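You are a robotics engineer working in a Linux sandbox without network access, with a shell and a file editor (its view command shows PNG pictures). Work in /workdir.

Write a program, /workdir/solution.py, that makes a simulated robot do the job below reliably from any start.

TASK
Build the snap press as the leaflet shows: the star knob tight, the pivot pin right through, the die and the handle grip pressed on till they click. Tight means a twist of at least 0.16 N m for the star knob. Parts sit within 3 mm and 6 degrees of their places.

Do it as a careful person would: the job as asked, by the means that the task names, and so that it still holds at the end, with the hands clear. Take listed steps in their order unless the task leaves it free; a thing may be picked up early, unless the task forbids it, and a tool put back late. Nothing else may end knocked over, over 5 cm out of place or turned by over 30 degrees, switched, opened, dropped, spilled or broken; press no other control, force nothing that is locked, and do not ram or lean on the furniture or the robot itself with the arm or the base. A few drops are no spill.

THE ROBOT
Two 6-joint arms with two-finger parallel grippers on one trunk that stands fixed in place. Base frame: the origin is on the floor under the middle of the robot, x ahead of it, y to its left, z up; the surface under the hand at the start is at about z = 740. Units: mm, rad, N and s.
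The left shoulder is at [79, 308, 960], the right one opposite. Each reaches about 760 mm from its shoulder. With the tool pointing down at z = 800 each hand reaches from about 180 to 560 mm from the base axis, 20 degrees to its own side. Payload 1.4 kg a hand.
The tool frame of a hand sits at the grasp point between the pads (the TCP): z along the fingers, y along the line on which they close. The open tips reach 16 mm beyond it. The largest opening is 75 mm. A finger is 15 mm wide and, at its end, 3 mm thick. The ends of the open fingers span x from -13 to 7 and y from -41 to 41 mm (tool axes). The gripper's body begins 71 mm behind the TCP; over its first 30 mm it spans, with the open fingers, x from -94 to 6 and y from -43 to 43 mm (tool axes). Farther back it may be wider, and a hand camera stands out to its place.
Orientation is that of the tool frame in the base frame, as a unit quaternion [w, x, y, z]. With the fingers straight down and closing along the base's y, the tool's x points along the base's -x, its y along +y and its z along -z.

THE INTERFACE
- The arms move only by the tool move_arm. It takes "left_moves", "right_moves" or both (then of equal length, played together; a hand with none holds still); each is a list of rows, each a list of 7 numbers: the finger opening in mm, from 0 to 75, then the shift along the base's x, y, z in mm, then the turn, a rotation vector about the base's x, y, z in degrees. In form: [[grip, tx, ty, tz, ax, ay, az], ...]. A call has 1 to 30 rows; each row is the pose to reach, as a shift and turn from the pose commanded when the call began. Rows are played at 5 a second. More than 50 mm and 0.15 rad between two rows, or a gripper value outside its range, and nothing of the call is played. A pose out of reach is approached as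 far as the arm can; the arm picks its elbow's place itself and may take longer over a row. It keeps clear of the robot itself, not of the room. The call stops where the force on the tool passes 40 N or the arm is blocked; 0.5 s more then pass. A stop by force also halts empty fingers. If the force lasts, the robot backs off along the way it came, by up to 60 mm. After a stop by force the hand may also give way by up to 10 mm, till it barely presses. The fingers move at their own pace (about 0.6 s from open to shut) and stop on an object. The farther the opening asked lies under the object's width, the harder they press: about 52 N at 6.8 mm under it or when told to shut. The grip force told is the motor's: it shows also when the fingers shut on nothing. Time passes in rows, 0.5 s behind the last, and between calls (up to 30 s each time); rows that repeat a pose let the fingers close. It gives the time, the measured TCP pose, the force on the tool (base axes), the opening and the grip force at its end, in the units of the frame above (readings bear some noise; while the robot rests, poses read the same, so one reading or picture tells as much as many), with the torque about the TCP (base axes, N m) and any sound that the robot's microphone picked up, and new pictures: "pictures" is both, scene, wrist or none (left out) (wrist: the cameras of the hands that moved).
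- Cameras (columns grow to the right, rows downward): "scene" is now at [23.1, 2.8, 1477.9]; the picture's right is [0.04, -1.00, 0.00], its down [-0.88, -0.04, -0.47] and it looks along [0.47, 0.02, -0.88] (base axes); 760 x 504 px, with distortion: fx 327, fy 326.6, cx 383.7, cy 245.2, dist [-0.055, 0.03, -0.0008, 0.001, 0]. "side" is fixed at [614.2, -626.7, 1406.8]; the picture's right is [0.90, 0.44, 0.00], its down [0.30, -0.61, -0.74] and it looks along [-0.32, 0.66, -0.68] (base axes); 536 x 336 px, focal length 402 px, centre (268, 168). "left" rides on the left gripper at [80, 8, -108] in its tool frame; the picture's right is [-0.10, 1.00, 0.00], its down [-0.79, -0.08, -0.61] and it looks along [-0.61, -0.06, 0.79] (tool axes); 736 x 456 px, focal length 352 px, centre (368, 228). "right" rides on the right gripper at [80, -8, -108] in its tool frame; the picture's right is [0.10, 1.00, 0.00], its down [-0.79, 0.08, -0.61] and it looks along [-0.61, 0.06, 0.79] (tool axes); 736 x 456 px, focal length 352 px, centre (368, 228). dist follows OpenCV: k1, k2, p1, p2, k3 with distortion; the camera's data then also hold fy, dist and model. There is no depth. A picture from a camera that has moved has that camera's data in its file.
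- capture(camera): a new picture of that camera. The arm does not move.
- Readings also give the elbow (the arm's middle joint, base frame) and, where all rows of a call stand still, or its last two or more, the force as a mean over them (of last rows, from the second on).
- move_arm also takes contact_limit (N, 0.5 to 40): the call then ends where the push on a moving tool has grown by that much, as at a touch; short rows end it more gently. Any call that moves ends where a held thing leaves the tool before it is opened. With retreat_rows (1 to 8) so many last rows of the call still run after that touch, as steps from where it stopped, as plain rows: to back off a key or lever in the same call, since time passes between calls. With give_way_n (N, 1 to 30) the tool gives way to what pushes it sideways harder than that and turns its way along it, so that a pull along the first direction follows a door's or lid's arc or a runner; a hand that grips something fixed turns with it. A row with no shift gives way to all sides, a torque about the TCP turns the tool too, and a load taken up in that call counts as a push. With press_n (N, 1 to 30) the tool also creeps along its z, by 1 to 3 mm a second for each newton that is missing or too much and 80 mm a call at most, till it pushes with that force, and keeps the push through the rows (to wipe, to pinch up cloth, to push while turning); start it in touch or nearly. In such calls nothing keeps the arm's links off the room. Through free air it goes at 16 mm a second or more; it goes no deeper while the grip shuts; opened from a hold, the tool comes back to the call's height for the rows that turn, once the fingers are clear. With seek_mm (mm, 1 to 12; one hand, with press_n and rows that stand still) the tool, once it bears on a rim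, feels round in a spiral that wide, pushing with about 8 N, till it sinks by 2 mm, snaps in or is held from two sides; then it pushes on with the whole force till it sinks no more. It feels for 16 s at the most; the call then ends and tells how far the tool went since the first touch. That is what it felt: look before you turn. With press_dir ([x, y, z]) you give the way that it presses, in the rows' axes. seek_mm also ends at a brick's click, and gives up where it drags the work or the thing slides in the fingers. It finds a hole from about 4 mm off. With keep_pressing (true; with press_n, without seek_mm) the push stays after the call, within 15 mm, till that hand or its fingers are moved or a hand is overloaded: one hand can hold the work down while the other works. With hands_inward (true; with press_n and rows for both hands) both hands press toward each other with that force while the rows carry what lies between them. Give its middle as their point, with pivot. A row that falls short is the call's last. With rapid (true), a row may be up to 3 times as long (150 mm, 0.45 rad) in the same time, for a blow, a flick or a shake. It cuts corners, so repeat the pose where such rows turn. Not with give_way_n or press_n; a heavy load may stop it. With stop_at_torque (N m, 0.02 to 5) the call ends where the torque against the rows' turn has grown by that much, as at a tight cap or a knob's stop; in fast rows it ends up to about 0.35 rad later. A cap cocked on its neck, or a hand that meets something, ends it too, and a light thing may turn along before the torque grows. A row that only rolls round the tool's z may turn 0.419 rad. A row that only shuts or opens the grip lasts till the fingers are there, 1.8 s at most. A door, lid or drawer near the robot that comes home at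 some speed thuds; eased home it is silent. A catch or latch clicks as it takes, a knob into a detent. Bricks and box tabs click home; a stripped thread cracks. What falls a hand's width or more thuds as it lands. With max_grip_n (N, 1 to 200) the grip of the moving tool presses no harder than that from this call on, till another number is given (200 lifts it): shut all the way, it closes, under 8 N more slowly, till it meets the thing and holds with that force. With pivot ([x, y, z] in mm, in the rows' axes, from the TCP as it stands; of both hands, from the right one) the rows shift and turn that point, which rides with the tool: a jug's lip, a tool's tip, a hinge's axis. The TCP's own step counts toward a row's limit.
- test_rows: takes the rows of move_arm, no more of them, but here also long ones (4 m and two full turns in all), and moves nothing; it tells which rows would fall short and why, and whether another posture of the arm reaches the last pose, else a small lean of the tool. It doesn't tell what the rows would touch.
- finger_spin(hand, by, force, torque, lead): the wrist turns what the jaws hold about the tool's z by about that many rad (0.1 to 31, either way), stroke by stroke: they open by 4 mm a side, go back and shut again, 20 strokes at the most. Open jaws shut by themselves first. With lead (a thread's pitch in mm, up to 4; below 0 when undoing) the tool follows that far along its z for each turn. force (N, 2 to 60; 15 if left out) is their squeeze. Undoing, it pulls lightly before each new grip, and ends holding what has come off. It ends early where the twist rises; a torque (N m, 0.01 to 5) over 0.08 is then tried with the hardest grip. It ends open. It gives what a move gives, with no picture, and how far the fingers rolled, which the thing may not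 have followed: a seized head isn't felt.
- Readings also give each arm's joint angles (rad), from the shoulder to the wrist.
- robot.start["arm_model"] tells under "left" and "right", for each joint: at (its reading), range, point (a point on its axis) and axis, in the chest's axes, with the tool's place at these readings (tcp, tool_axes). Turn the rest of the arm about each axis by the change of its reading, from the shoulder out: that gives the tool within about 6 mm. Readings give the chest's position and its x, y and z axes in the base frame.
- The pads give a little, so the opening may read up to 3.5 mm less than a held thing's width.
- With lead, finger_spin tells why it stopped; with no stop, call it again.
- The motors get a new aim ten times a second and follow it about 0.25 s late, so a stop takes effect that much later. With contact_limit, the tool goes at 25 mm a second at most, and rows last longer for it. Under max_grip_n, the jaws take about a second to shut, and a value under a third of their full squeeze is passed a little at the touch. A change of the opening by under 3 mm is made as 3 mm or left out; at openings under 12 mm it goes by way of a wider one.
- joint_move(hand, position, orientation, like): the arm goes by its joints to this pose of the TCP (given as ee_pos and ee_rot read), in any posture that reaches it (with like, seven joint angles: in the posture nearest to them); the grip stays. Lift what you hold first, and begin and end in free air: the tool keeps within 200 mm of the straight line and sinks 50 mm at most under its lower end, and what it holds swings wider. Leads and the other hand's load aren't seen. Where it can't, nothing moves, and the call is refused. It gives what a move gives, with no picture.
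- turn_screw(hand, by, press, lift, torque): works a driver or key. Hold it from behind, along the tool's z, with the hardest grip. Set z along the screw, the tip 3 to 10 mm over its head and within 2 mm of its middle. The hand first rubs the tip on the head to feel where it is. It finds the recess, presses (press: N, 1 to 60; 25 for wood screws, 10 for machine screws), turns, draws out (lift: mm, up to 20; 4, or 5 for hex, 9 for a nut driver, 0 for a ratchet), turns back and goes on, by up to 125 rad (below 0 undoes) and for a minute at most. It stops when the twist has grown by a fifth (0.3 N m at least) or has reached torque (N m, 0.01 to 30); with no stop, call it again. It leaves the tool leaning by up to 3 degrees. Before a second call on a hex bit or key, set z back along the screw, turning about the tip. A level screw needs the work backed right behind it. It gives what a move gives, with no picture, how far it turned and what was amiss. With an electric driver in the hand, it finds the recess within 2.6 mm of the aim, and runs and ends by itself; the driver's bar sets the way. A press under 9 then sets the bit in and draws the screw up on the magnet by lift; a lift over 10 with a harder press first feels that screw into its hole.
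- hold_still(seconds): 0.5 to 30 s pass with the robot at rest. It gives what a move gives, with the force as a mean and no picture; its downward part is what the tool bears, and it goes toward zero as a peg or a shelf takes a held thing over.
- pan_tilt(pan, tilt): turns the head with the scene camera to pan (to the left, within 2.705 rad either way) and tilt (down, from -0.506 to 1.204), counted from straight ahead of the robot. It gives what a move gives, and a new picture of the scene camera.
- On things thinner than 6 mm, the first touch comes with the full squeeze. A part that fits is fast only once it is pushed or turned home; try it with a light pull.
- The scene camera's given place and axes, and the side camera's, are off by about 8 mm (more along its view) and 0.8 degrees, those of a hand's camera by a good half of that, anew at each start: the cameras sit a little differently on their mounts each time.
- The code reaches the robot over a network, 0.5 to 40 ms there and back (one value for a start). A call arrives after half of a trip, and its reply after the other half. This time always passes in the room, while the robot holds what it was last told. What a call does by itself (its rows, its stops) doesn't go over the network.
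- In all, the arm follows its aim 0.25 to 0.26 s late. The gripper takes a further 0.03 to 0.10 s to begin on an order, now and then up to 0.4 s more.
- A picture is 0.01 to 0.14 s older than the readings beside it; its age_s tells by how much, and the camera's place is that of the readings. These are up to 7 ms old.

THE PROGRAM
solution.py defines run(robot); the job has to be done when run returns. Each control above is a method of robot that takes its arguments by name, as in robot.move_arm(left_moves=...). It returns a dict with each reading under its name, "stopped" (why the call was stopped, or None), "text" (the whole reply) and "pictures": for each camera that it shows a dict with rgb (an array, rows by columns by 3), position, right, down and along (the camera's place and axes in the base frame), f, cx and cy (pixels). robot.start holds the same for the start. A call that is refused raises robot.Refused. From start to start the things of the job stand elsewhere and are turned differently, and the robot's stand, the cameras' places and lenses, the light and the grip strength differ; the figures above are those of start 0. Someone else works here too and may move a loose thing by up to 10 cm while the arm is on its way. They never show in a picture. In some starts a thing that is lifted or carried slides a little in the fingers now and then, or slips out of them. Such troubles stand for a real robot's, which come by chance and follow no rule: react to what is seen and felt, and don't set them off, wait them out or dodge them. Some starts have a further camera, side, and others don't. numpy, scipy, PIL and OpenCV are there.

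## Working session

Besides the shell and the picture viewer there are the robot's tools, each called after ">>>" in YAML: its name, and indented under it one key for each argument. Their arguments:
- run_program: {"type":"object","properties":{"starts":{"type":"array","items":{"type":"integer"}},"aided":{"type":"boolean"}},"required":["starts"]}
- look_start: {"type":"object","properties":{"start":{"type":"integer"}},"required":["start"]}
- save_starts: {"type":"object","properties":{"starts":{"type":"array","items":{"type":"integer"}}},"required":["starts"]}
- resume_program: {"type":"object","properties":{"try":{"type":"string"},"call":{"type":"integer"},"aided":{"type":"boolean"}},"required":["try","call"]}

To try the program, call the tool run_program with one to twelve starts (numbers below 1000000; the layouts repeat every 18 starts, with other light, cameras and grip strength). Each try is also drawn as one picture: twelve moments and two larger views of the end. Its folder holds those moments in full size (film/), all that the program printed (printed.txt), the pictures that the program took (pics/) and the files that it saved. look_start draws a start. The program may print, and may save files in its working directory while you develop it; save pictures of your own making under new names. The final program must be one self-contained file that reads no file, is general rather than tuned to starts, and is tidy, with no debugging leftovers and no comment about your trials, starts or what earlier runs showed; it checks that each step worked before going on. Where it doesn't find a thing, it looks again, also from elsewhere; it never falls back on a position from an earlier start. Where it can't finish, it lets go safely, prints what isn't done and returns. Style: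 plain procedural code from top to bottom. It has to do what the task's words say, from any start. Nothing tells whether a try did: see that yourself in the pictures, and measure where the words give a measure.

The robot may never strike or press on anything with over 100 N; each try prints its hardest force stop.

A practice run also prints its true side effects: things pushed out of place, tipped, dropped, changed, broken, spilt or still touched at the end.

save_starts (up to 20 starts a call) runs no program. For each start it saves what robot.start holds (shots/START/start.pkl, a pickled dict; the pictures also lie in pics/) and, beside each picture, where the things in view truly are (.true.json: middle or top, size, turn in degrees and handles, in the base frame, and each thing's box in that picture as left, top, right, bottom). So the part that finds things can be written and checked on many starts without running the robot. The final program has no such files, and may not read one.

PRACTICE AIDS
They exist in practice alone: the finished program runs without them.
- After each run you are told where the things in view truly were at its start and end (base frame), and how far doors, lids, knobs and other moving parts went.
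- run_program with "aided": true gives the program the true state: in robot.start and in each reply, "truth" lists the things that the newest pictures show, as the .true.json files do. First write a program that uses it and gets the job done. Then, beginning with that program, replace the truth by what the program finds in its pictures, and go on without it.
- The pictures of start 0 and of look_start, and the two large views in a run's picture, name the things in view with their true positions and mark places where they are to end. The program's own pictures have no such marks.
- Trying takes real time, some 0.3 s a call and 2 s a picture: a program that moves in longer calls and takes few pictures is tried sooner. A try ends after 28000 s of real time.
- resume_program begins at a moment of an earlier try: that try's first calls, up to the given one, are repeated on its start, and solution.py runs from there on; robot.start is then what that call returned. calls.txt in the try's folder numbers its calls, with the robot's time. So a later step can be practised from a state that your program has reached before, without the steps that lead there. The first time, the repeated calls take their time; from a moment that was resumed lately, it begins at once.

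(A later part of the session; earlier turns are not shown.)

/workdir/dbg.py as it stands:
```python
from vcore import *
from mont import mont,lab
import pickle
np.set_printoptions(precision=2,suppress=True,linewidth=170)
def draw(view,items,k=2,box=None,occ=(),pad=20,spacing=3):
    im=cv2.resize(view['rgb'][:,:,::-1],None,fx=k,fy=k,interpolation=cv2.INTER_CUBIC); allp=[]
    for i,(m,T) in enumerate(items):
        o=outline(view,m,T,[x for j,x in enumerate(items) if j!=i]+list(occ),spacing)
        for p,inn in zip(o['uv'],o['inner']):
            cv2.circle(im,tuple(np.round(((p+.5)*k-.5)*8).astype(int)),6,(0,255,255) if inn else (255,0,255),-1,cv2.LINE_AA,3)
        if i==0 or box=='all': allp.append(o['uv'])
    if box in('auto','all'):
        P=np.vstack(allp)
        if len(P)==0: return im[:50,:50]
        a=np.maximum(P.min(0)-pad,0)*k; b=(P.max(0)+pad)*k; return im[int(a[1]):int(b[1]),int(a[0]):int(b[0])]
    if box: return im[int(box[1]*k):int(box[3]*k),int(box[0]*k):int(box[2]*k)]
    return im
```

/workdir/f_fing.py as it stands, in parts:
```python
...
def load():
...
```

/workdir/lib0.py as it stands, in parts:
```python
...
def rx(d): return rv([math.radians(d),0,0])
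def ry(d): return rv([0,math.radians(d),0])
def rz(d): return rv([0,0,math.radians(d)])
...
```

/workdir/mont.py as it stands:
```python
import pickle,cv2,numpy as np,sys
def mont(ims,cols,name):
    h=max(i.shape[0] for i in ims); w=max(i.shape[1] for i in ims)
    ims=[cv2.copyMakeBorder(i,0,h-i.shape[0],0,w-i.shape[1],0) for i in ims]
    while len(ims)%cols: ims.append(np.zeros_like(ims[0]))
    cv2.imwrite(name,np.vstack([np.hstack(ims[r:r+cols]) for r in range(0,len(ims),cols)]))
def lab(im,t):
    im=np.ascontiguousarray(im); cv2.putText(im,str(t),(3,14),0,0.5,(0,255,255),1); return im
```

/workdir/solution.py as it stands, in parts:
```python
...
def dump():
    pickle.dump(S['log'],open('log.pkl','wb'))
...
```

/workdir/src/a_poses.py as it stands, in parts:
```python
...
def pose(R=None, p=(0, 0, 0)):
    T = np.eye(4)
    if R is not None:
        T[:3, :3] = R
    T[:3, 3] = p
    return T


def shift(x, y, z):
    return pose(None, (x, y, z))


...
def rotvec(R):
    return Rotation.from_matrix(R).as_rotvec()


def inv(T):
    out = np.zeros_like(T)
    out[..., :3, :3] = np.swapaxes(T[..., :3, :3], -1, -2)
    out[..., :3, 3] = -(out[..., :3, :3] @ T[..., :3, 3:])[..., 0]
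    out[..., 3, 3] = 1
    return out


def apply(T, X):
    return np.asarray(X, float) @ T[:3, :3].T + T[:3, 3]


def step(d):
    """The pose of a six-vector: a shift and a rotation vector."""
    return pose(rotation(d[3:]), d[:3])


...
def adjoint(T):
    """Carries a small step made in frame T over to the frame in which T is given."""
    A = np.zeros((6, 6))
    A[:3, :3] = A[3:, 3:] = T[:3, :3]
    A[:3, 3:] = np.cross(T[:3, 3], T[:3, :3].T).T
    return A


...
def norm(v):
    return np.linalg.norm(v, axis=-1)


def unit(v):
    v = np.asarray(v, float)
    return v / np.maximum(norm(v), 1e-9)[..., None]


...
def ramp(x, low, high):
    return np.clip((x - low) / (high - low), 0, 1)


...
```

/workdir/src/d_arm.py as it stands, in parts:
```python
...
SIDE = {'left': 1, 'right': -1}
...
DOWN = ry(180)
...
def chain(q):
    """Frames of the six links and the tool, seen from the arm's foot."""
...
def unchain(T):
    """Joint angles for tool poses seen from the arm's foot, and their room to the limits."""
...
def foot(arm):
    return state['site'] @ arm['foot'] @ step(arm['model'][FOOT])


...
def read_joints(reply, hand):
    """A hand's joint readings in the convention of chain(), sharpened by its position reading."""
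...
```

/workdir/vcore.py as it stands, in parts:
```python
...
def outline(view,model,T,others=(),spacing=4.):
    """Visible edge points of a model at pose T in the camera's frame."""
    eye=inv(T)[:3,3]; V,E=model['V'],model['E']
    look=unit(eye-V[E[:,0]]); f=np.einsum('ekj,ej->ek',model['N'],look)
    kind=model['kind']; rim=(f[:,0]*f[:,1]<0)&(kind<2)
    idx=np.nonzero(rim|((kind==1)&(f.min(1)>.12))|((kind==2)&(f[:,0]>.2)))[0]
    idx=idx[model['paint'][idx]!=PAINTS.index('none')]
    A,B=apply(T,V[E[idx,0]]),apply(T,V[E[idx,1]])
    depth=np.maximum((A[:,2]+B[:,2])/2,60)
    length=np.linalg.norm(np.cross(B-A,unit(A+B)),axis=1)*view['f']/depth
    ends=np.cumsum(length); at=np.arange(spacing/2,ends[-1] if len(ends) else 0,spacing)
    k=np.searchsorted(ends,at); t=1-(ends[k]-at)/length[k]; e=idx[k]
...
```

```bash
cd /workdir/src && python3 - <<'E'
import pickle
par,m=pickle.load(open('../v/fing.pkl','rb'))
for k in range(7): print([round(float(par[f'{a}{k}']),2) for a in('xf','xb','yo','yi')])
print(par['z0'],par['dz'])
out,P=pickle.load(open('../v/kin.pkl','rb')); print({k:round(float(v),2) for k,v in P.items()})
E
cat > b_shapes.py <<'E'


# ------------------------------------------------------------------ shapes of the things

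PAINTS = ['any', 'green', 'steel', 'brass', 'black', 'red', 'board', 'wood', 'hole', 'finger', 'paper', 'coil', 'none']
SMOOTH, CREASE, DRAWN = range(3)


def ring(r, z, x=0, y=0, n=24):
    a = np.arange(n) * 2 * np.pi / n
    r = r * (1 + (1 - math.cos(math.pi / n)) * 2 / 3)
    return np.c_[x + r * np.cos(a), y + r * np.sin(a), np.full(n, float(z))]


def lathe(profile, x=0, y=0):
    return np.vstack([ring(r, z, x, y) for r, z in profile])


def oblong(x0, x1, y0, y1, z, r=0):
    corners = np.array([[x1 - r, y1 - r], [x0 + r, y1 - r], [x0 + r, y0 + r], [x1 - r, y0 + r]], float)
    a = np.radians(np.arange(4)[:, None] * 90 + ([0, 30, 60, 90] if r else [0]))
    xy = (corners[:, None] + r * np.stack([np.cos(a), np.sin(a)], -1)).reshape(-1, 2)
    return np.c_[xy, np.full(len(xy), float(z))]


def slab(x0, x1, y0, y1, z0, z1, r=0, top=0, foot=0):
    """A block with upright edges of radius r, and rounded at its top and foot."""
    def layer(inset, z):
        return oblong(x0 + inset, x1 - inset, y0 + inset, y1 - inset, z, max(r - inset, .2) if r else 0)
    low = [layer(foot, z0), layer(.3 * foot, z0 + .3 * foot), layer(0, z0 + foot)] if foot else [layer(0, z0)]
    high = [layer(0, z1 - top), layer(.3 * top, z1 - .3 * top), layer(top, z1)] if top else [layer(0, z1)]
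    return np.vstack(low + high)


def solid(points, paint, creases=False):
    """A convex body; only its outline is looked for unless its creases show, too."""
    return dict(V=np.asarray(points, float), paint=paint, creases=creases)


def loop(points, normal, paint):
    """A closed line drawn on a face, with the given paint inside it."""
    return dict(V=np.asarray(points, float), paint=paint, normal=np.asarray(normal, float))


def loop_edges(item):
    P, normal = item['V'], item['normal']
    ends = np.c_[np.arange(len(P)), np.roll(np.arange(len(P)), -1)]
    outward = unit(np.cross(P[ends[:, 1]] - P, normal))
    outward *= np.sign(np.sum(outward * (P - P.mean(0))))
    return ends, np.stack([np.tile(normal, (len(P), 1)), outward], 1), np.full(len(P), DRAWN)


def hull_edges(hull, creases):
    normals = hull.equations[:, :3]
    face, corner = np.nonzero(hull.neighbors > np.arange(len(normals))[:, None])
    pair = np.stack([normals[face], normals[hull.neighbors[face, corner]]], 1)
    cosine = np.sum(pair[:, 0] * pair[:, 1], 1)
    ends = np.c_[hull.simplices[face, (corner + 1) % 3], hull.simplices[face, (corner + 2) % 3]]
    real = cosine < .99995
    return ends[real], pair[real], np.where((cosine[real] < .8) & creases, CREASE, SMOOTH)


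def body(hull, paint):
    """What is needed of a convex solid for hiding and for bumping: planes and a rounded box."""
    P = hull.points[hull.vertices]
    middle, half = (P.max(0) + P.min(0)) / 2, np.ptp(P, axis=0) / 2
    corner = (half[:2].sum() - np.abs(P - middle)[:, :2].sum(1).max()) / (2 - math.sqrt(2))
    return dict(V=P, planes=np.unique(hull.equations.round(4), axis=0), paint=paint, middle=middle,
                radius=norm(P - middle).max(), box=np.r_[half, min(corner, half[0], half[1])])


def build(*items):
    """A model: the edges of solids and loops, the solids themselves, and points all over them."""
    edges, solids, skin, first = [], [], [], 0
    for item in items:
        paint = PAINTS.index(item['paint'])
        if 'normal' in item:
            (ends, normals, kind), owner = loop_edges(item), -1
        else:
            hull = ConvexHull(item['V'])
            (ends, normals, kind), owner = hull_edges(hull, item['creases']), len(solids)
            solids.append(body(hull, paint))
            skin += [item['V'][ends[:, 0]] * t + item['V'][ends[:, 1]] * (1 - t) for t in np.linspace(0, 1, 12)]
        edges.append((item['V'], ends + first, normals, kind, np.full(len(ends), owner), np.full(len(ends), paint)))
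        first += len(item['V'])
    model = dict(zip(('V', 'ends', 'normals', 'kind', 'owner', 'paint'), map(np.concatenate, zip(*edges))))
    skin = np.vstack(skin)
    model['skin'] = skin[np.unique((skin / 11).round(), axis=0, return_index=True)[1]]
    model['solids'] = solids
    model['middle'] = (model['V'].max(0) + model['V'].min(0)) / 2
    return model


ACROSS = ry(90) @ rz(90)      # takes x, y, z to y, z, x
LENGTHWISE = rx(-90)          # takes z to y
BOARD = (-190, 90, -330, 330)
TABLE_Z = -9


def press_model():
    rim = oblong(*BOARD, 0)
    rim = np.vstack([np.linspace(rim[k], rim[(k + 1) % 4], 12, endpoint=False) for k in range(4)])
    post = np.vstack([oblong(-w, w, -60 - w, w - 60, z) for w, z in ((11, 84), (11, 109), (9.2, 112))])
    return build(
        solid(slab(-42, 42, -100, 105, 0, 15, 13, 3, 3.5), 'green'),
        solid(slab(-19, 19, -79, -41, 12, 84, 3.5, 3.5), 'green'),
        solid(post, 'steel', True),
        solid(lathe([(3.9, 112), (3.9, 128.5), (2.6, 130)], 0, -60), 'steel'),
        solid(lathe([(17, 15), (17, 28)], 0, 40), 'steel', True),
        loop(ring(6, 28, 0, 40), UP, 'hole'),
        loop(apply(ACROSS, oblong(-75.2, -44.8, 44, 62.6, -19)), (-1, 0, 0), 'any'),
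        loop(rim, UP, 'board'))


def head_model():
    items = [solid(slab(-19, 19, -22, 120, 0, 30, 6.4, 1.2), 'green'),
             solid(slab(-7.7, 7.7, 48, 76, 28, 61), 'green', True),
             solid(lathe([(10.4, 30), (10.4, 34)], 0, 100), 'steel'),
             loop(ring(8.4, 34, 0, 100), UP, 'hole'),
             loop(ring(8.4, 0, 0, 100), -UP, 'hole'),
             loop(oblong(-11.4, 11.4, -11.4, 11.4, 30), UP, 'hole'),
             loop(oblong(-11.4, 11.4, -11.4, 11.4, 0), -UP, 'hole')]
    for s in (-1, 1):
        items += [solid(slab(*sorted((6.75 * s, 15 * s)), 48, 76, 28, 87, 1.5, 1.2), 'green'),
                  loop(apply(ACROSS, ring(4.1, 15 * s, 62, 73)), (s, 0, 0), 'hole'),
                  loop(apply(ACROSS, ring(4.1, 6.75 * s, 62, 73)), (-s, 0, 0), 'hole')]
    return build(*items)


def knob_model():
    a = np.radians((np.arange(6)[:, None] * 60 + [-7, 7]).ravel())
    lobes = [np.c_[r * np.cos(a), r * np.sin(a), np.full(12, z)] for r, z in ((16, 6), (17, 8), (17, 20), (15.6, 23))]
    return build(solid(np.vstack(lobes), 'black'), solid(lathe([(13.2, 0), (13.2, 6)]), 'black'),
                 loop(ring(7, 23), UP, 'brass'), loop(ring(4, 23), UP, 'hole'))


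def lever_model():
    return build(
        solid(apply(ACROSS, slab(-13.6, 58.5, -12, 12, -5.7, 5.7, 4)), 'black'),
        solid(apply(LENGTHWISE, lathe([(5.4, 58.5), (5.4, 70.6)])), 'steel'),
        solid(apply(LENGTHWISE, lathe([(9, 70.6), (9, 75.6)])), 'steel'),
        solid(apply(LENGTHWISE, lathe([(5.45, 75.6), (5.45, 116.4), (3.7, 120.4)])), 'steel'),
        *[loop(apply(ACROSS, ring(4.15, 5.7 * s)), (s, 0, 0), 'any') for s in (-1, 1)])


def turned_model(paint, *profiles, loops=()):
    return build(*[solid(lathe(profile), paint) for profile in profiles], *loops)


# A finger in sections: z, front and back x, and outer and inner y beyond the pad's face.
FINGER = np.array([[13.8, 5, -5.5, 2.3, 0], [5, 4.4, -14, 4.8, 0], [-6, 4, -24, 6.6, 0], [-20, 5, -36, 10.5, 1],
                   [-38, 5, -55, 18.2, 2.7], [-52, 4, -90, 25, 3]])


def finger_model(opening):
    items = [solid(slab(-94, 4, -70, 70, -110, -62), 'none')]
    for s in (-1, 1):
        cuts = [[[front, inner, z], [front, outer, z], [back, inner + min(3, .8 * outer), z], [back, inner, z]]
                for z, front, back, outer, inner in FINGER]
        cuts = (np.array(cuts) + [0, opening / 2, 0]) * [1, s, 1]
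        items += [solid(np.vstack(cuts[k:k + 2]), 'finger') for k in range(len(cuts) - 1)]
    return build(*items)


# Each part goes on along its own -z.
MODELS = {
    'press': press_model(),
    'die': turned_model('brass', [(2.8, 0), (5.6, 4.4), (5.6, 11)], [(11, 11), (11, 23), (10, 24)]),
    'head': head_model(),
    'knob': knob_model(),
    'spring': turned_model('coil', [(13, 0), (14, 1.2), (14, 18.8), (13, 20)]),
    'ram': turned_model('steel', [(5.8, 0), (8.1, 4.5), (8.1, 80)], [(14.5, 80), (14.5, 89), (13.5, 90)]),
    'lever': lever_model(),
    'pin': turned_model('brass', [(1.8, 0), (3.7, 3.5), (3.7, 36.5)], [(7.5, 36.5), (7.5, 49.2), (6.7, 50)]),
    'grip': turned_model('red', [(11.5, 0), (11.5, 6), (11, 12)], [(11, 12), (11.5, 50), (11.5, 92), (7.7, 100)],
                         loops=[loop(ring(5.4, 0), -UP, 'hole')]),
}
E
cat > c_vision.py <<'E'


# ------------------------------------------------------------------ pictures

def paint_score(colours, paint):
    """How well colours suit a paint, from 0 to 1."""
    r, g, b = colours[..., 0], colours[..., 1], colours[..., 2]
    top = np.maximum(np.maximum(r, g), b) + 8
    if paint == 'green':
        return ramp((g - np.maximum(r, b * 1.04)) / top, .03, .13) * ramp((g - r) / top, .1, .25)
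    if paint == 'red':
        return ramp((r - np.maximum(g, b)) / top, .3, .5) * ramp((g - b) / top, .2, .1)
    if paint == 'brass':
        return ramp((np.minimum(g, r) - b) / top, .25, .42) * ramp((r - g) / top, -.1, 0)
    if paint == 'board':
        return ramp((b - r) / top, -.12, 0) * ramp((g - b) / top, .2, .1)
    if paint in ('steel', 'coil', 'black', 'finger', 'paper'):
        return ramp((top - 8 - np.minimum(np.minimum(r, g), b)) / (top + 15), .42, .25)
    return np.ones_like(r)


def project(view, X):
    """Pixels of points given in the camera's frame."""
    return X[..., :2] / np.maximum(X[..., 2:], 1e-3) * view['f'] + view['centre']


def in_picture(view, X, border=4):
    uv = project(view, X)
    return (X[..., 2] > 25) & np.all((uv > border) & (uv < np.array(view['rgb'].shape[1::-1]) - 1 - border), -1)


def ray_entry(solid_, eye, rays):
    """At what multiple of their length rays enter a solid; infinite where they miss it."""
    entry = np.full(len(rays), np.inf)
    middle = solid_['middle'] - eye
    near = np.nonzero(middle @ middle - (rays @ middle) ** 2 / np.sum(rays * rays, 1) < solid_['radius'] ** 2)[0]
    if len(near):
        planes = solid_['planes']
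        slope = rays[near] @ planes[:, :3].T + 1e-12
        t = -(planes[:, :3] @ eye + planes[:, 3]) / slope
        first, last = np.where(slope < 0, t, -np.inf).max(1), np.where(slope > 0, t, np.inf).min(1)
        entry[near] = np.where((first < last) & (last > 0), first, np.inf)
    return entry


def outline(view, model, T, others=(), spacing=4.):
    """Points on the visible edges of a model at pose T in the camera's frame, with their normals."""
    V, ends, kind = model['V'], model['ends'], model['kind']
    facing = np.einsum('ekj,ej->ek', model['normals'], unit(inv(T)[:3, 3] - V[ends[:, 0]]))
    rim = (facing[:, 0] * facing[:, 1] < 0) & (kind != DRAWN)
    shown = rim | (kind == CREASE) & (facing.min(1) > .12) | (kind == DRAWN) & (facing[:, 0] > .2)
    shown = np.nonzero(shown & (model['paint'] != PAINTS.index('none')))[0]
    A, B = apply(T, V[ends[shown, 0]]), apply(T, V[ends[shown, 1]])
    length = norm(np.cross(B - A, unit(A + B))) * view['f'] / np.maximum((A[:, 2] + B[:, 2]) / 2, 60)
    run_up = np.cumsum(length)
    stations = np.arange(spacing / 2, length.sum(), spacing)
    k = np.minimum(np.searchsorted(run_up, stations), len(length) - 1)
    X = B[k] - (B - A)[k] * ((run_up[k] - stations) / length[k])[:, None]
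    inside = in_picture(view, X)
    edge, along, X = shown[k][inside], (B - A)[k][inside], X[inside]

    def flat(direction):
        return (direction - X * direction[:, 2:] / X[:, 2:])[:, :2]
    normal = unit(flat(along))[:, ::-1] * [1, -1]
    outward = np.where(kind[edge, None] == DRAWN, model['normals'][edge, 1], model['normals'][edge].sum(1))
    normal *= np.where(np.sum(normal * flat(outward @ T[:3, :3].T), 1) < 0, -1, 1)[:, None]

    # One ray just inside each edge tells if it is hidden, one just outside what lies behind it.
    n, aside = len(X), np.c_[normal, np.zeros(len(X))] * X[:, 2:] / view['f']
    rays = np.vstack([X - .3 * aside, X + 1.5 * aside])
    clear = 1 - .8 / norm(X) - .004 * (kind[edge] == DRAWN)
    seen, behind, depth = np.ones(n, bool), np.zeros(n, int), np.full(n, np.inf)
    for j, (other, place) in enumerate([(model, T)] + list(others)):
        eye, local = inv(place)[:3, 3], rays @ place[:3, :3]
        for number, solid_ in enumerate(other['solids']):
            entry = ray_entry(solid_, eye, local)
            if j == 0:
                entry[np.tile(model['owner'][edge] == number, 2)] = np.inf
            seen &= (entry[:n] > clear) & (entry[n:] > .96)
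            behind[entry[n:] < depth] = solid_['paint']
            depth = np.minimum(depth, entry[n:])
    paint = model['paint'][edge]
    faint = (kind[edge] != DRAWN) & (~rim[edge] | (behind == paint))
    seen &= ~(faint & rim[edge] & (depth < 1.012))
    points = dict(X=apply(inv(T), X), uv=project(view, X), normal=normal, paint=paint, faint=faint, edge=edge)
    return {key: value[seen] for key, value in points.items()}


def edge_gate(paint, inner, outer):
    """How well the colours on the two sides of an edge suit a thing of this paint."""
    within, beyond = paint_score(inner, paint), paint_score(outer, paint)
    darker = ramp((outer.mean(-1) - inner.mean(-1)) / (outer.mean(-1) + 10), -.05, .25)
    if paint in ('green', 'red', 'brass', 'board'):
        return within * (1 - .9 * beyond)
    if paint in ('black', 'finger'):
        return within * np.maximum(.3 + .7 * darker, 1 - beyond)
    return darker if paint == 'hole' else within


def find_edges(view, points, reach):
    """The best edges along each point's normal: their offsets in pixels, and their weights."""
    s, normal = np.arange(-reach - 4, reach + 4.01, .5), points['normal']
    colour = 0
    for k in (-1, 0, 1):
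        P = (points['uv'] + k * normal[:, ::-1] * [-1, 1])[:, None] + normal[:, None] * s[:, None]
        colour = colour + cv2.remap(view['image'], P.astype(np.float32), None, cv2.INTER_LINEAR,
                                    borderMode=cv2.BORDER_REPLICATE) / 3
    change = colour[:, 3:] - colour[:, :-3]
    grey = change.mean(2)
    slope = np.sqrt(grey ** 2 + 3 * np.mean((change - grey[..., None]) ** 2, 2))
    s, colour = (s[3:] + s[:-3]) / 2, (colour[:, 1:-2] + colour[:, 2:-1]) / 2
    before, peak, after = slope[:, 4:-6], slope[:, 5:-5], slope[:, 6:-4]
    offset = s[5:-5] + .25 * np.clip((after - before) / np.maximum(2 * peak - before - after, 1e-6), -1, 1)
    inner, outer = colour[:, :-10], colour[:, 10:]
    contrast = peak / (12 + .12 * np.maximum(inner.mean(2), outer.mean(2)))
    weight = contrast ** 2 / (contrast ** 2 + .25) * ((peak >= before) & (peak > after))
    weight *= ramp(peak / (cv2.dilate(slope, np.ones((1, 13), np.uint8))[:, 5:-5] + 1e-3), .1, .6)
    for paint in np.unique(points['paint']):
        i, name = points['paint'] == paint, PAINTS[paint]
        weight[i] *= np.where(points['faint'][i, None], .4 * paint_score(inner[i], name) * paint_score(outer[i], name),
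                              .03 + .97 * edge_gate(name, inner[i], outer[i]))
    best = np.argsort(-weight, 1)[:, :5]
    return np.take_along_axis(offset, best, 1), np.take_along_axis(weight, best, 1)


def pull(view, points, edges, T, blur):
    """How the edges found pull on a model at pose T: normal equations for a step, and their support."""
    X, (offset, weight) = apply(T, points['X']), edges
    moved = np.sum((project(view, X) - points['uv']) * points['normal'], 1)
    near = weight * np.exp(-.5 * ((offset - moved[:, None]) / blur) ** 2)
    total = near.sum(1)
    miss = (near * offset).sum(1) / np.maximum(total, 1e-9) - moved
    trust = total / (total + .25) / (blur ** 2 + 1)
    by_shift = np.c_[points['normal'], -np.sum(points['normal'] * X[:, :2], 1) / X[:, 2]] * view['f'] / X[:, 2:]
    by_shift = by_shift @ T[:3, :3]
    J = np.c_[by_shift, np.cross(points['X'], by_shift)]
    return J.T @ (J * trust[:, None]), J.T @ (trust * miss), near.max(1)[~points['faint']]


WIDE = ((20, (10, 7, 5)), (10, (4, 3, 2)), (5, (2, 1.2, 1)))
NEAR = ((8, (4, 3, 2)), (5, (2, 1.2, 1)))
FINE = ((4, (1.5, 1)),)


def shot(view, camera, slack, others=()):
    """A picture for fitting: its camera's pose, that pose's covariance, and what else stands in it."""
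    return dict(view=view, look=inv(camera), slack=slack, others=[(m, inv(camera) @ T) for m, T in others])


def fit(model, T, doubt, shots, rounds=NEAR, prior=None):
    """Lays a model onto the edges in several pictures, from pose T.

    The pose is known beforehand as prior, with covariance doubt. Gives the pose, its covariance,
    the share of its outline that lies on edges, and what each picture says by itself.
    """
    prior, known = T if prior is None else prior, np.linalg.inv(doubt)
    each = [dict(shot=s, T=s['look'] @ T, H=np.zeros((6, 6)), g=np.zeros(6), support=np.zeros(0)) for s in shots]
    H = known
    for reach, blurs in rounds:
        live = []
        for e in each:
            e['points'] = outline(e['shot']['view'], model, e['T'], e['shot']['others'])
            if len(e['points']['X']) >= 6:
                e['edges'] = find_edges(e['shot']['view'], e['points'], reach)
                live.append(e)
        for blur in np.repeat(blurs, 3):
            H, g = known, -known @ gap(prior, T)
            for e in live:
                e['H'], e['g'], e['support'] = pull(e['shot']['view'], e['points'], e['edges'], e['T'], blur)
                e['g'] = e['g'] + e['H'] @ gap(e['shot']['look'] @ T, e['T'])
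                carry = adjoint(inv(e['T']))
                e['slack'] = carry @ e['shot']['slack'] @ carry.T
                e['share'] = np.linalg.inv(np.eye(6) + e['H'] @ e['slack'])
                H, g = H + e['share'] @ e['H'], g + e['share'] @ e['g']
            move = np.linalg.solve(H, g)
            T = T @ step(move)
            for e in live:
                e['g'] = e['g'] - e['H'] @ move
                e['T'] = e['shot']['look'] @ T @ step(e['slack'] @ e['share'] @ e['g'])
    support = np.concatenate([e['support'] for e in each] + [np.zeros(0)])
    return dict(T=T, doubt=np.linalg.inv(H), score=support.sum() / (len(support) + 4), count=len(support), each=each)
E
```

```text
[3.87, -5.46, 3.27, -0.32]
[5.67, -5.69, 2.27, -0.38]
[4.43, -14.34, 4.78, -0.21]
[3.99, -23.99, 6.64, 0.18]
[5.09, -36.15, 10.5, 1.0]
[5.17, -55.25, 18.24, 2.73]
[3.32, -133.34, 25.91, -0.6]
9.798405680740508 4.016518493966271
{'pg': 3.67, 'ph': 16.79, 'pr': 13.45, 'pf': 3.1, 'py': -60.0, 'cx': 19.09, 'cy': 19.03, 'ch': 85.85, 'cr': 3.48, 'cf': 3.46, 'qw': 11.02, 'qh': 113.86, 'qc': 1.8, 'qz': 3.34, 'sr': 3.78, 'sh': 131.07, 'ay': 40.1, 'ar': 16.82, 'ah': 30.21, 'hr': 6.09, 'l0': 46.16, 'l1': 64.6, 'lw': 15.21, 'px': 41.91, 'y0': -99.72, 'y1': 104.87, 'bx0': -190.0, 'bx1': 90.0, 'by0': -330.0, 'by1': 330.0}
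```

```bash
cd /workdir/src && grep -h -v '^\(left\|right\)_\|^t:\|^chest\|^head\|joints allow' ../runs/00*/printed.txt | cut -c1-260 | sort | uniq -c | sort -rn | grep -v skip | head -20; head -c 1200 ../runs/007_start7/calls.txt
```

```text
      2 UNREACH [330, 120, 950] -0.26671009588930783
      2 Traceback (most recent call last):
      2   File "solution.py", line 81, in run
      2   File "solution.py", line 55, in goto
      2   File "solution.py", line 27, in go
      2   File "<frozen runpy>", line 88, in _run_code
      2   File "<frozen runpy>", line 203, in _run_module_as_main
      2     r=go(h,p,R,**kw)
      2     r=S['robot'].move_arm(**{h+'_moves':[[float(x) for x in a] for a in rows]},**kw)
      2     for h in home: goto(h,*home[h])
      2            ~~~~~~~~~~~~^^
      2                    ~~~~^^^^^^^^^^^^
      1 stops so far: 1
      1 stopped in row 7 (left hand): the arm was blocked (hand on something outside); the commanded pose is now the measured one
1 2.0 s move_arm
2 3.9 s move_arm
3 5.0 s pan_tilt
4 6.1 s pan_tilt
5 11.4 s move_arm
6 11.4 s capture
7 13.6 s move_arm
8 13.6 s capture
9 15.3 s move_arm
10 15.3 s capture
11 19.4 s move_arm
12 19.4 s capture
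13 24.4 s move_arm
14 24.4 s capture
15 25.5 s move_arm
16 25.5 s capture
17 26.6 s move_arm
18 26.6 s capture
19 31.5 s move_arm
20 31.6 s capture
21 35.1 s move_arm
22 35.1 s capture
23 36.8 s move_arm
24 36.8 s capture
25 38.7 s move_arm
26 38.7 s capture
27 41.9 s move_arm
28 41.9 s capture
29 43.0 s move_arm
30 43.0 s capture
31 44.1 s move_arm
32 44.1 s capture
33 45.5 s move_arm
34 45.5 s capture
35 48.2 s move_arm
36 48.2 s capture
37 50.1 s move_arm
38 50.1 s capture
39 52.9 s move_arm
40 52.9 s capture
41 55.6 s move_arm
42 55.6 s capture
43 56.8 s move_arm
44 56.8 s capture
45 57.9 s move_arm
46 57.9 s capture
47 60.2 s move_arm
48 60.2 s capture
49 62.8 s move_arm
50 62.8 s capture
51 65.3 s move_arm
52 65.3 s capture
53 67.2 s move_arm
54 67.2 s capture
55 69.1 s move_arm
56 69.2 s capture
57 70.3 s move_arm
58 70.3 s capture
59 71.4 s move_arm
60 71.4 s capture
61 74.5 s move_arm
62 74.5 s capture
63 76.7 s move_arm
64 76.7 s capture
65 79.8 s move_arm
66 81.7 
```

```bash
cd /workdir && cat > body.py <<'E'
import pickle
np.set_printoptions(precision=1,suppress=True,linewidth=200)
def run(robot):
    log=[]
    for hand in ('right',):
        F=shift(60,300*SIDE[hand],960)
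        q=read_joints(robot.start,hand); aim=F@chain(q)[6]
        def play(qs,note):
            nonlocal aim
            rows=[]
            for x in qs:
                T=F@chain(x)[6]; rows.append([75.,*map(float,T[:3,3]-aim[:3,3]),*map(float,np.degrees(rotvec(T[:3,:3]@aim[:3,:3].T)))])
            r=robot.move_arm(**{hand+'_moves':rows}); aim=T
            log.append((note,qs[-1],read_joints(r,hand),r[hand+'_contact_force'],r[hand+'_moment'],r['t']))
            return r
        for p,lean in (([330,-250,930],10),([560,-200,950],35)):
            q1=unchain(inv(F)@pose(None,p)@ry(-lean)@DOWN)[0]
            play(np.linspace(q,q1,16)[1:],'go'); q=q1
            for k in range(3): play([q],'hold')
            for sgn,n,sz in ((1,10,.002),(-1,10,.002),(1,4,.006),(-1,4,.006),(1,2,.03),(-1,2,.03)):
                for k in range(n):
                    q=q+sgn*sz*np.array([1,1,-1,1,1,1]); play([q],f'{sgn*sz}')
            for k in range(3): play([q]*5,'hold')
        r=play(np.linspace(q,unchain(inv(F)@pose(None,[640,-200,950])@ry(-35)@DOWN)[0],8)[1:],'far')
        r=robot.move_arm(right_moves=[[75,20*k,0,0,0,0,0] for k in range(1,8)]); print(r['stopped']); print(r['text'])
    pickle.dump(log,open('log.pkl','wb'))
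E
cat src/a_poses.py src/d_arm.py body.py > solution.py
```

```text
(no output)
```

>>> run_program:
  starts: [3]

```text
start 3: the program ran to its end; ended at 72 s after 80 calls; force stops 0; side effects: none; picture: runs/008_start3/film.png
truly, at the start (base frame, mm): press head middle [521.0, -291.0, 792.0], turned -90.0 degrees; return spring middle [305.0, 113.0, 759.0], turned -7.0 degrees; press ram middle [299.0, 50.0, 794.0], turned -144.0 degrees; press lever middle [430.0, -237.0, 769.0], turned 76.0 degrees; pivot pin middle [350.0, -280.0, 767.0], turned -90.0 degrees; lower die middle [366.0, 316.0, 761.0], turned -179.0 degrees; star knob middle [264.0, -138.0, 756.0], turned -76.0 degrees; handle grip middle [435.0, 220.0, 766.0], turned 177.0 degrees; snap press work board middle [435.0, 0.0, 759.0], turned -90.0 degrees; snap press base middle [485.0, 2.0, 814.0], turned -90.0 degrees
truly, at the end (base frame, mm): press head middle [521.0, -291.0, 792.0], turned -90.0 degrees; return spring middle [305.0, 113.0, 759.0], turned -7.0 degrees; press ram middle [299.0, 50.0, 794.0], turned -144.0 degrees; press lever middle [430.0, -237.0, 769.0], turned 76.0 degrees; pivot pin middle [350.0, -280.0, 767.0], turned -90.0 degrees; lower die middle [366.0, 316.0, 761.0], turned -179.0 degrees; star knob middle [264.0, -138.0, 756.0], turned -76.0 degrees; handle grip middle [435.0, 220.0, 766.0], turned 177.0 degrees; snap press leaflet middle [765.0, 3.0, 873.0], turned -94.0 degrees; snap press work board middle [435.0, 0.0, 759.0], turned -90.0 degrees; snap press base middle [485.0, 2.0, 814.0], turned -90.0 degrees
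None
t: 72.1
left_ee_pos: [270.6, 38.8, 982.6]
left_ee_rot: [0.002, 0.002, 1.0, 0.001]
left_contact_force: [-0.5, 0.6, 0.3]
left_moment: [0.0, 0.03, 0.03]
left_grip_width: 75.0
left_grasp_force: 0.0
left_joint angles: [0.799, 0.36, 0.0, 1.388, 1.393, 1.576, 0.798]
left_elbow: [139.1, 219.1, 1207.0]
right_ee_pos: [641.5, -199.9, 951.8]
right_ee_rot: [0.302, 0.002, 0.953, -0.003]
right_contact_force: [-1.5, 0.1, 0.5]
right_moment: [0.01, -0.06, -0.06]
right_grip_width: 75.0
right_grasp_force: 0.0
right_joint angles: [0.192, 1.126, 0.0, 0.276, 1.138, 1.686, 0.159]
right_elbow: [314.1, -251.1, 1073.8]
right hand out of reach, approached as far as the arm can: row 1 (row 1: the arm can't take that pose from this posture; short by 18.0 mm and 0.0 rad)
right joints allow a turn about the tool's z of: [0.175, -2.269]
chest position: [-0.1, 0.0, 960.0]
chest axes: [[1.0, 0.0, 0.0], [0.0, 1.0, 0.0], [0.0, 0.0, 1.0]]
head pan, tilt: [-0.106, 1.049]
```

```bash
cd /workdir && cat > t5.py <<'E'
exec(open('src/a_poses.py').read()+open('src/d_arm.py').read())
import pickle
np.set_printoptions(precision=1,suppress=True,linewidth=200)
L=pickle.load(open('runs/008_start3/log.pkl','rb'))
from dbg import mont
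im=np.full((900,1500,3),255,np.uint8)
E=np.array([(l[2]-l[1])*1000 for l in L[:-1]]); Q=np.array([l[1] for l in L[:-1]])
for j in range(6):
    y0=75+150*j
    cv2.line(im,(0,y0),(1500,y0),(0,0,0)); cv2.putText(im,f'j{j}',(0,y0-50),0,.6,(0,0,0))
    for k in (-10,10): cv2.line(im,(0,y0+5*k),(1500,y0+5*k),(210,210,210))
    for i in range(len(E)):
        d=Q[i,j]-Q[i-1,j] if i else 0
        cv2.circle(im,(20+i*18,int(y0-5*E[i,j])),4,(0,0,255) if d>1e-6 else (255,0,0) if d<-1e-6 else (0,0,0),-1)
cv2.imwrite('v/a.png',im)
E
python3 t5.py
```

```text
(no output)
```

View /workdir/v/a.png

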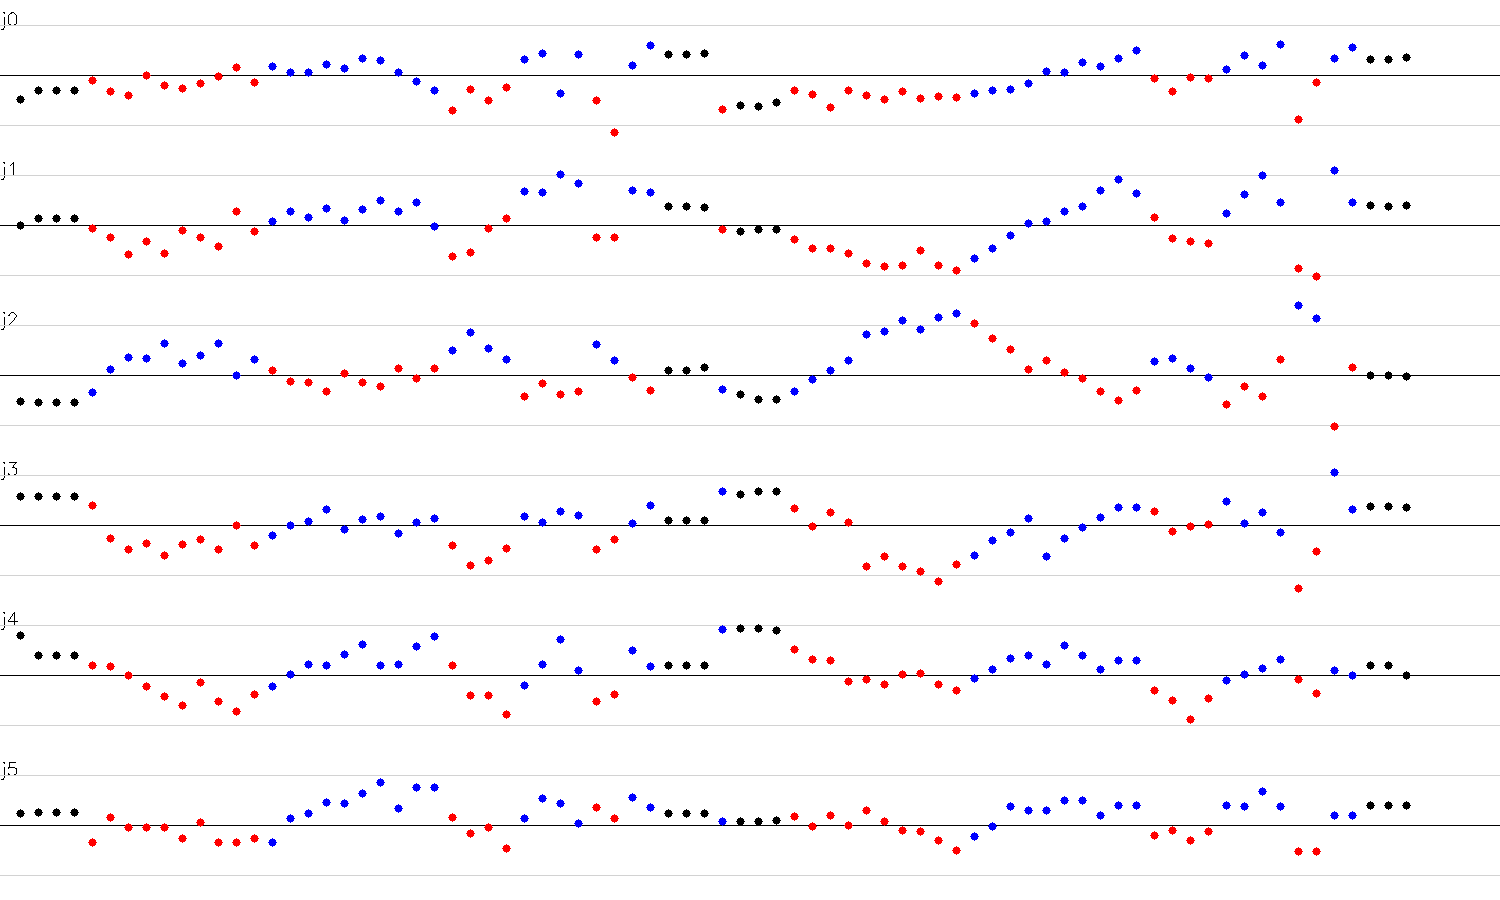

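```bash
cd /workdir && cat > body.py <<'E'
import pickle
def run(robot):
    log=[]
    for hand in ('right',):
        F=shift(60,300*SIDE[hand],960)
        q=read_joints(robot.start,hand); aim=F@chain(q)[6]
        def play(Ts,note,**kw):
            nonlocal aim
            rows=[[75.,*map(float,T[:3,3]-aim[:3,3]),*map(float,np.degrees(rotvec(T[:3,:3]@aim[:3,:3].T)))] for T in Ts]
            r=robot.move_arm(**{hand+'_moves':rows},**kw); aim=Ts[-1]
            log.append((note,aim,F@chain(read_joints(r,hand))[6],r[hand+'_contact_force'],r[hand+'_moment'],r['t']))
        for p,lean in (([500,-150,990],30),):
            q1=unchain(inv(F)@pose(None,p)@ry(-lean)@DOWN)[0]
            play(F@chain(np.linspace(q,q1,16)[1:])[:,6],'go'); q=q1
            for d,n,rows in (((0,0,-.1),12,1),((0,0,-1),16,1),((0,0,-3),10,1),((0,0,-3),8,4),((0,0,3),8,4),((0,.3,0),16,1),((0,-.3,0),24,1),((.3,0,0),16,1),((-.3,0,0),24,1)):
                for k in range(n): play([shift(*(np.array(d)*(i+1)/rows))@aim for i in range(rows)],d)
    pickle.dump(log,open('log.pkl','wb'))
E
cat src/a_poses.py src/d_arm.py body.py > solution.py
cat > t5.py <<'E'
exec(open('src/a_poses.py').read()+open('src/d_arm.py').read())
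import pickle,sys
L=pickle.load(open(sys.argv[1],'rb'))
im=np.full((900,1500,3),255,np.uint8)
E=np.array([np.r_[l[2][:3,3]-l[1][:3,3],rotvec(l[2][:3,:3]@l[1][:3,:3].T)*200] for l in L])
notes=[]
for l in L:
    if not notes or notes[-1]!=l[0]: notes.append(l[0])
for j in range(6):
    y0=75+150*j
    cv2.line(im,(0,y0),(1500,y0),(0,0,0)); cv2.putText(im,'xyzabc'[j],(0,y0-50),0,.6,(0,0,0))
    for k in (-3,-2,-1,1,2,3): cv2.line(im,(0,y0+18*k),(1500,y0+18*k),(220,220,220))
    for i in range(len(E)):
        cv2.circle(im,(20+i*10,int(y0-18*E[i,j])),3,[(0,0,255),(255,0,0),(0,150,0)][notes.index(L[i][0])%3],-1)
cv2.imwrite('v/a.png',im)
E
```

```text
(no output)
```

>>> run_program:
  starts: [3]
  aided: true

```text
start 3: the program ran to its end; ended at 113 s after 135 calls; force stops 0; side effects: none; picture: runs/009_start3/film.png
truly, at the start (base frame, mm): press head middle [521.0, -291.0, 792.0], turned -90.0 degrees; return spring middle [305.0, 113.0, 759.0], turned -7.0 degrees; press ram middle [299.0, 50.0, 794.0], turned -144.0 degrees; press lever middle [430.0, -237.0, 769.0], turned 76.0 degrees; pivot pin middle [350.0, -280.0, 767.0], turned -90.0 degrees; lower die middle [366.0, 316.0, 761.0], turned -179.0 degrees; star knob middle [264.0, -138.0, 756.0], turned -76.0 degrees; handle grip middle [435.0, 220.0, 766.0], turned 177.0 degrees; snap press work board middle [435.0, 0.0, 759.0], turned -90.0 degrees; snap press base middle [485.0, 2.0, 814.0], turned -90.0 degrees
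truly, at the end (base frame, mm): press head middle [521.0, -291.0, 792.0], turned -90.0 degrees; return spring middle [305.0, 113.0, 759.0], turned -7.0 degrees; press ram middle [299.0, 50.0, 794.0], turned -144.0 degrees; press lever middle [430.0, -237.0, 769.0], turned 76.0 degrees; pivot pin middle [350.0, -280.0, 767.0], turned -90.0 degrees; lower die middle [366.0, 316.0, 761.0], turned -179.0 degrees; star knob middle [264.0, -138.0, 756.0], turned -76.0 degrees; handle grip middle [435.0, 220.0, 766.0], turned 177.0 degrees; snap press base middle [485.0, 2.0, 814.0], turned -90.0 degrees; snap press work board middle [435.0, 0.0, 759.0], turned -90.0 degrees; snap press leaflet middle [765.0, 3.0, 873.0], turned -94.0 degrees
```

```bash
cd /workdir && python3 t5.py runs/009_start3/log.pkl
```

```text
(no output)
```

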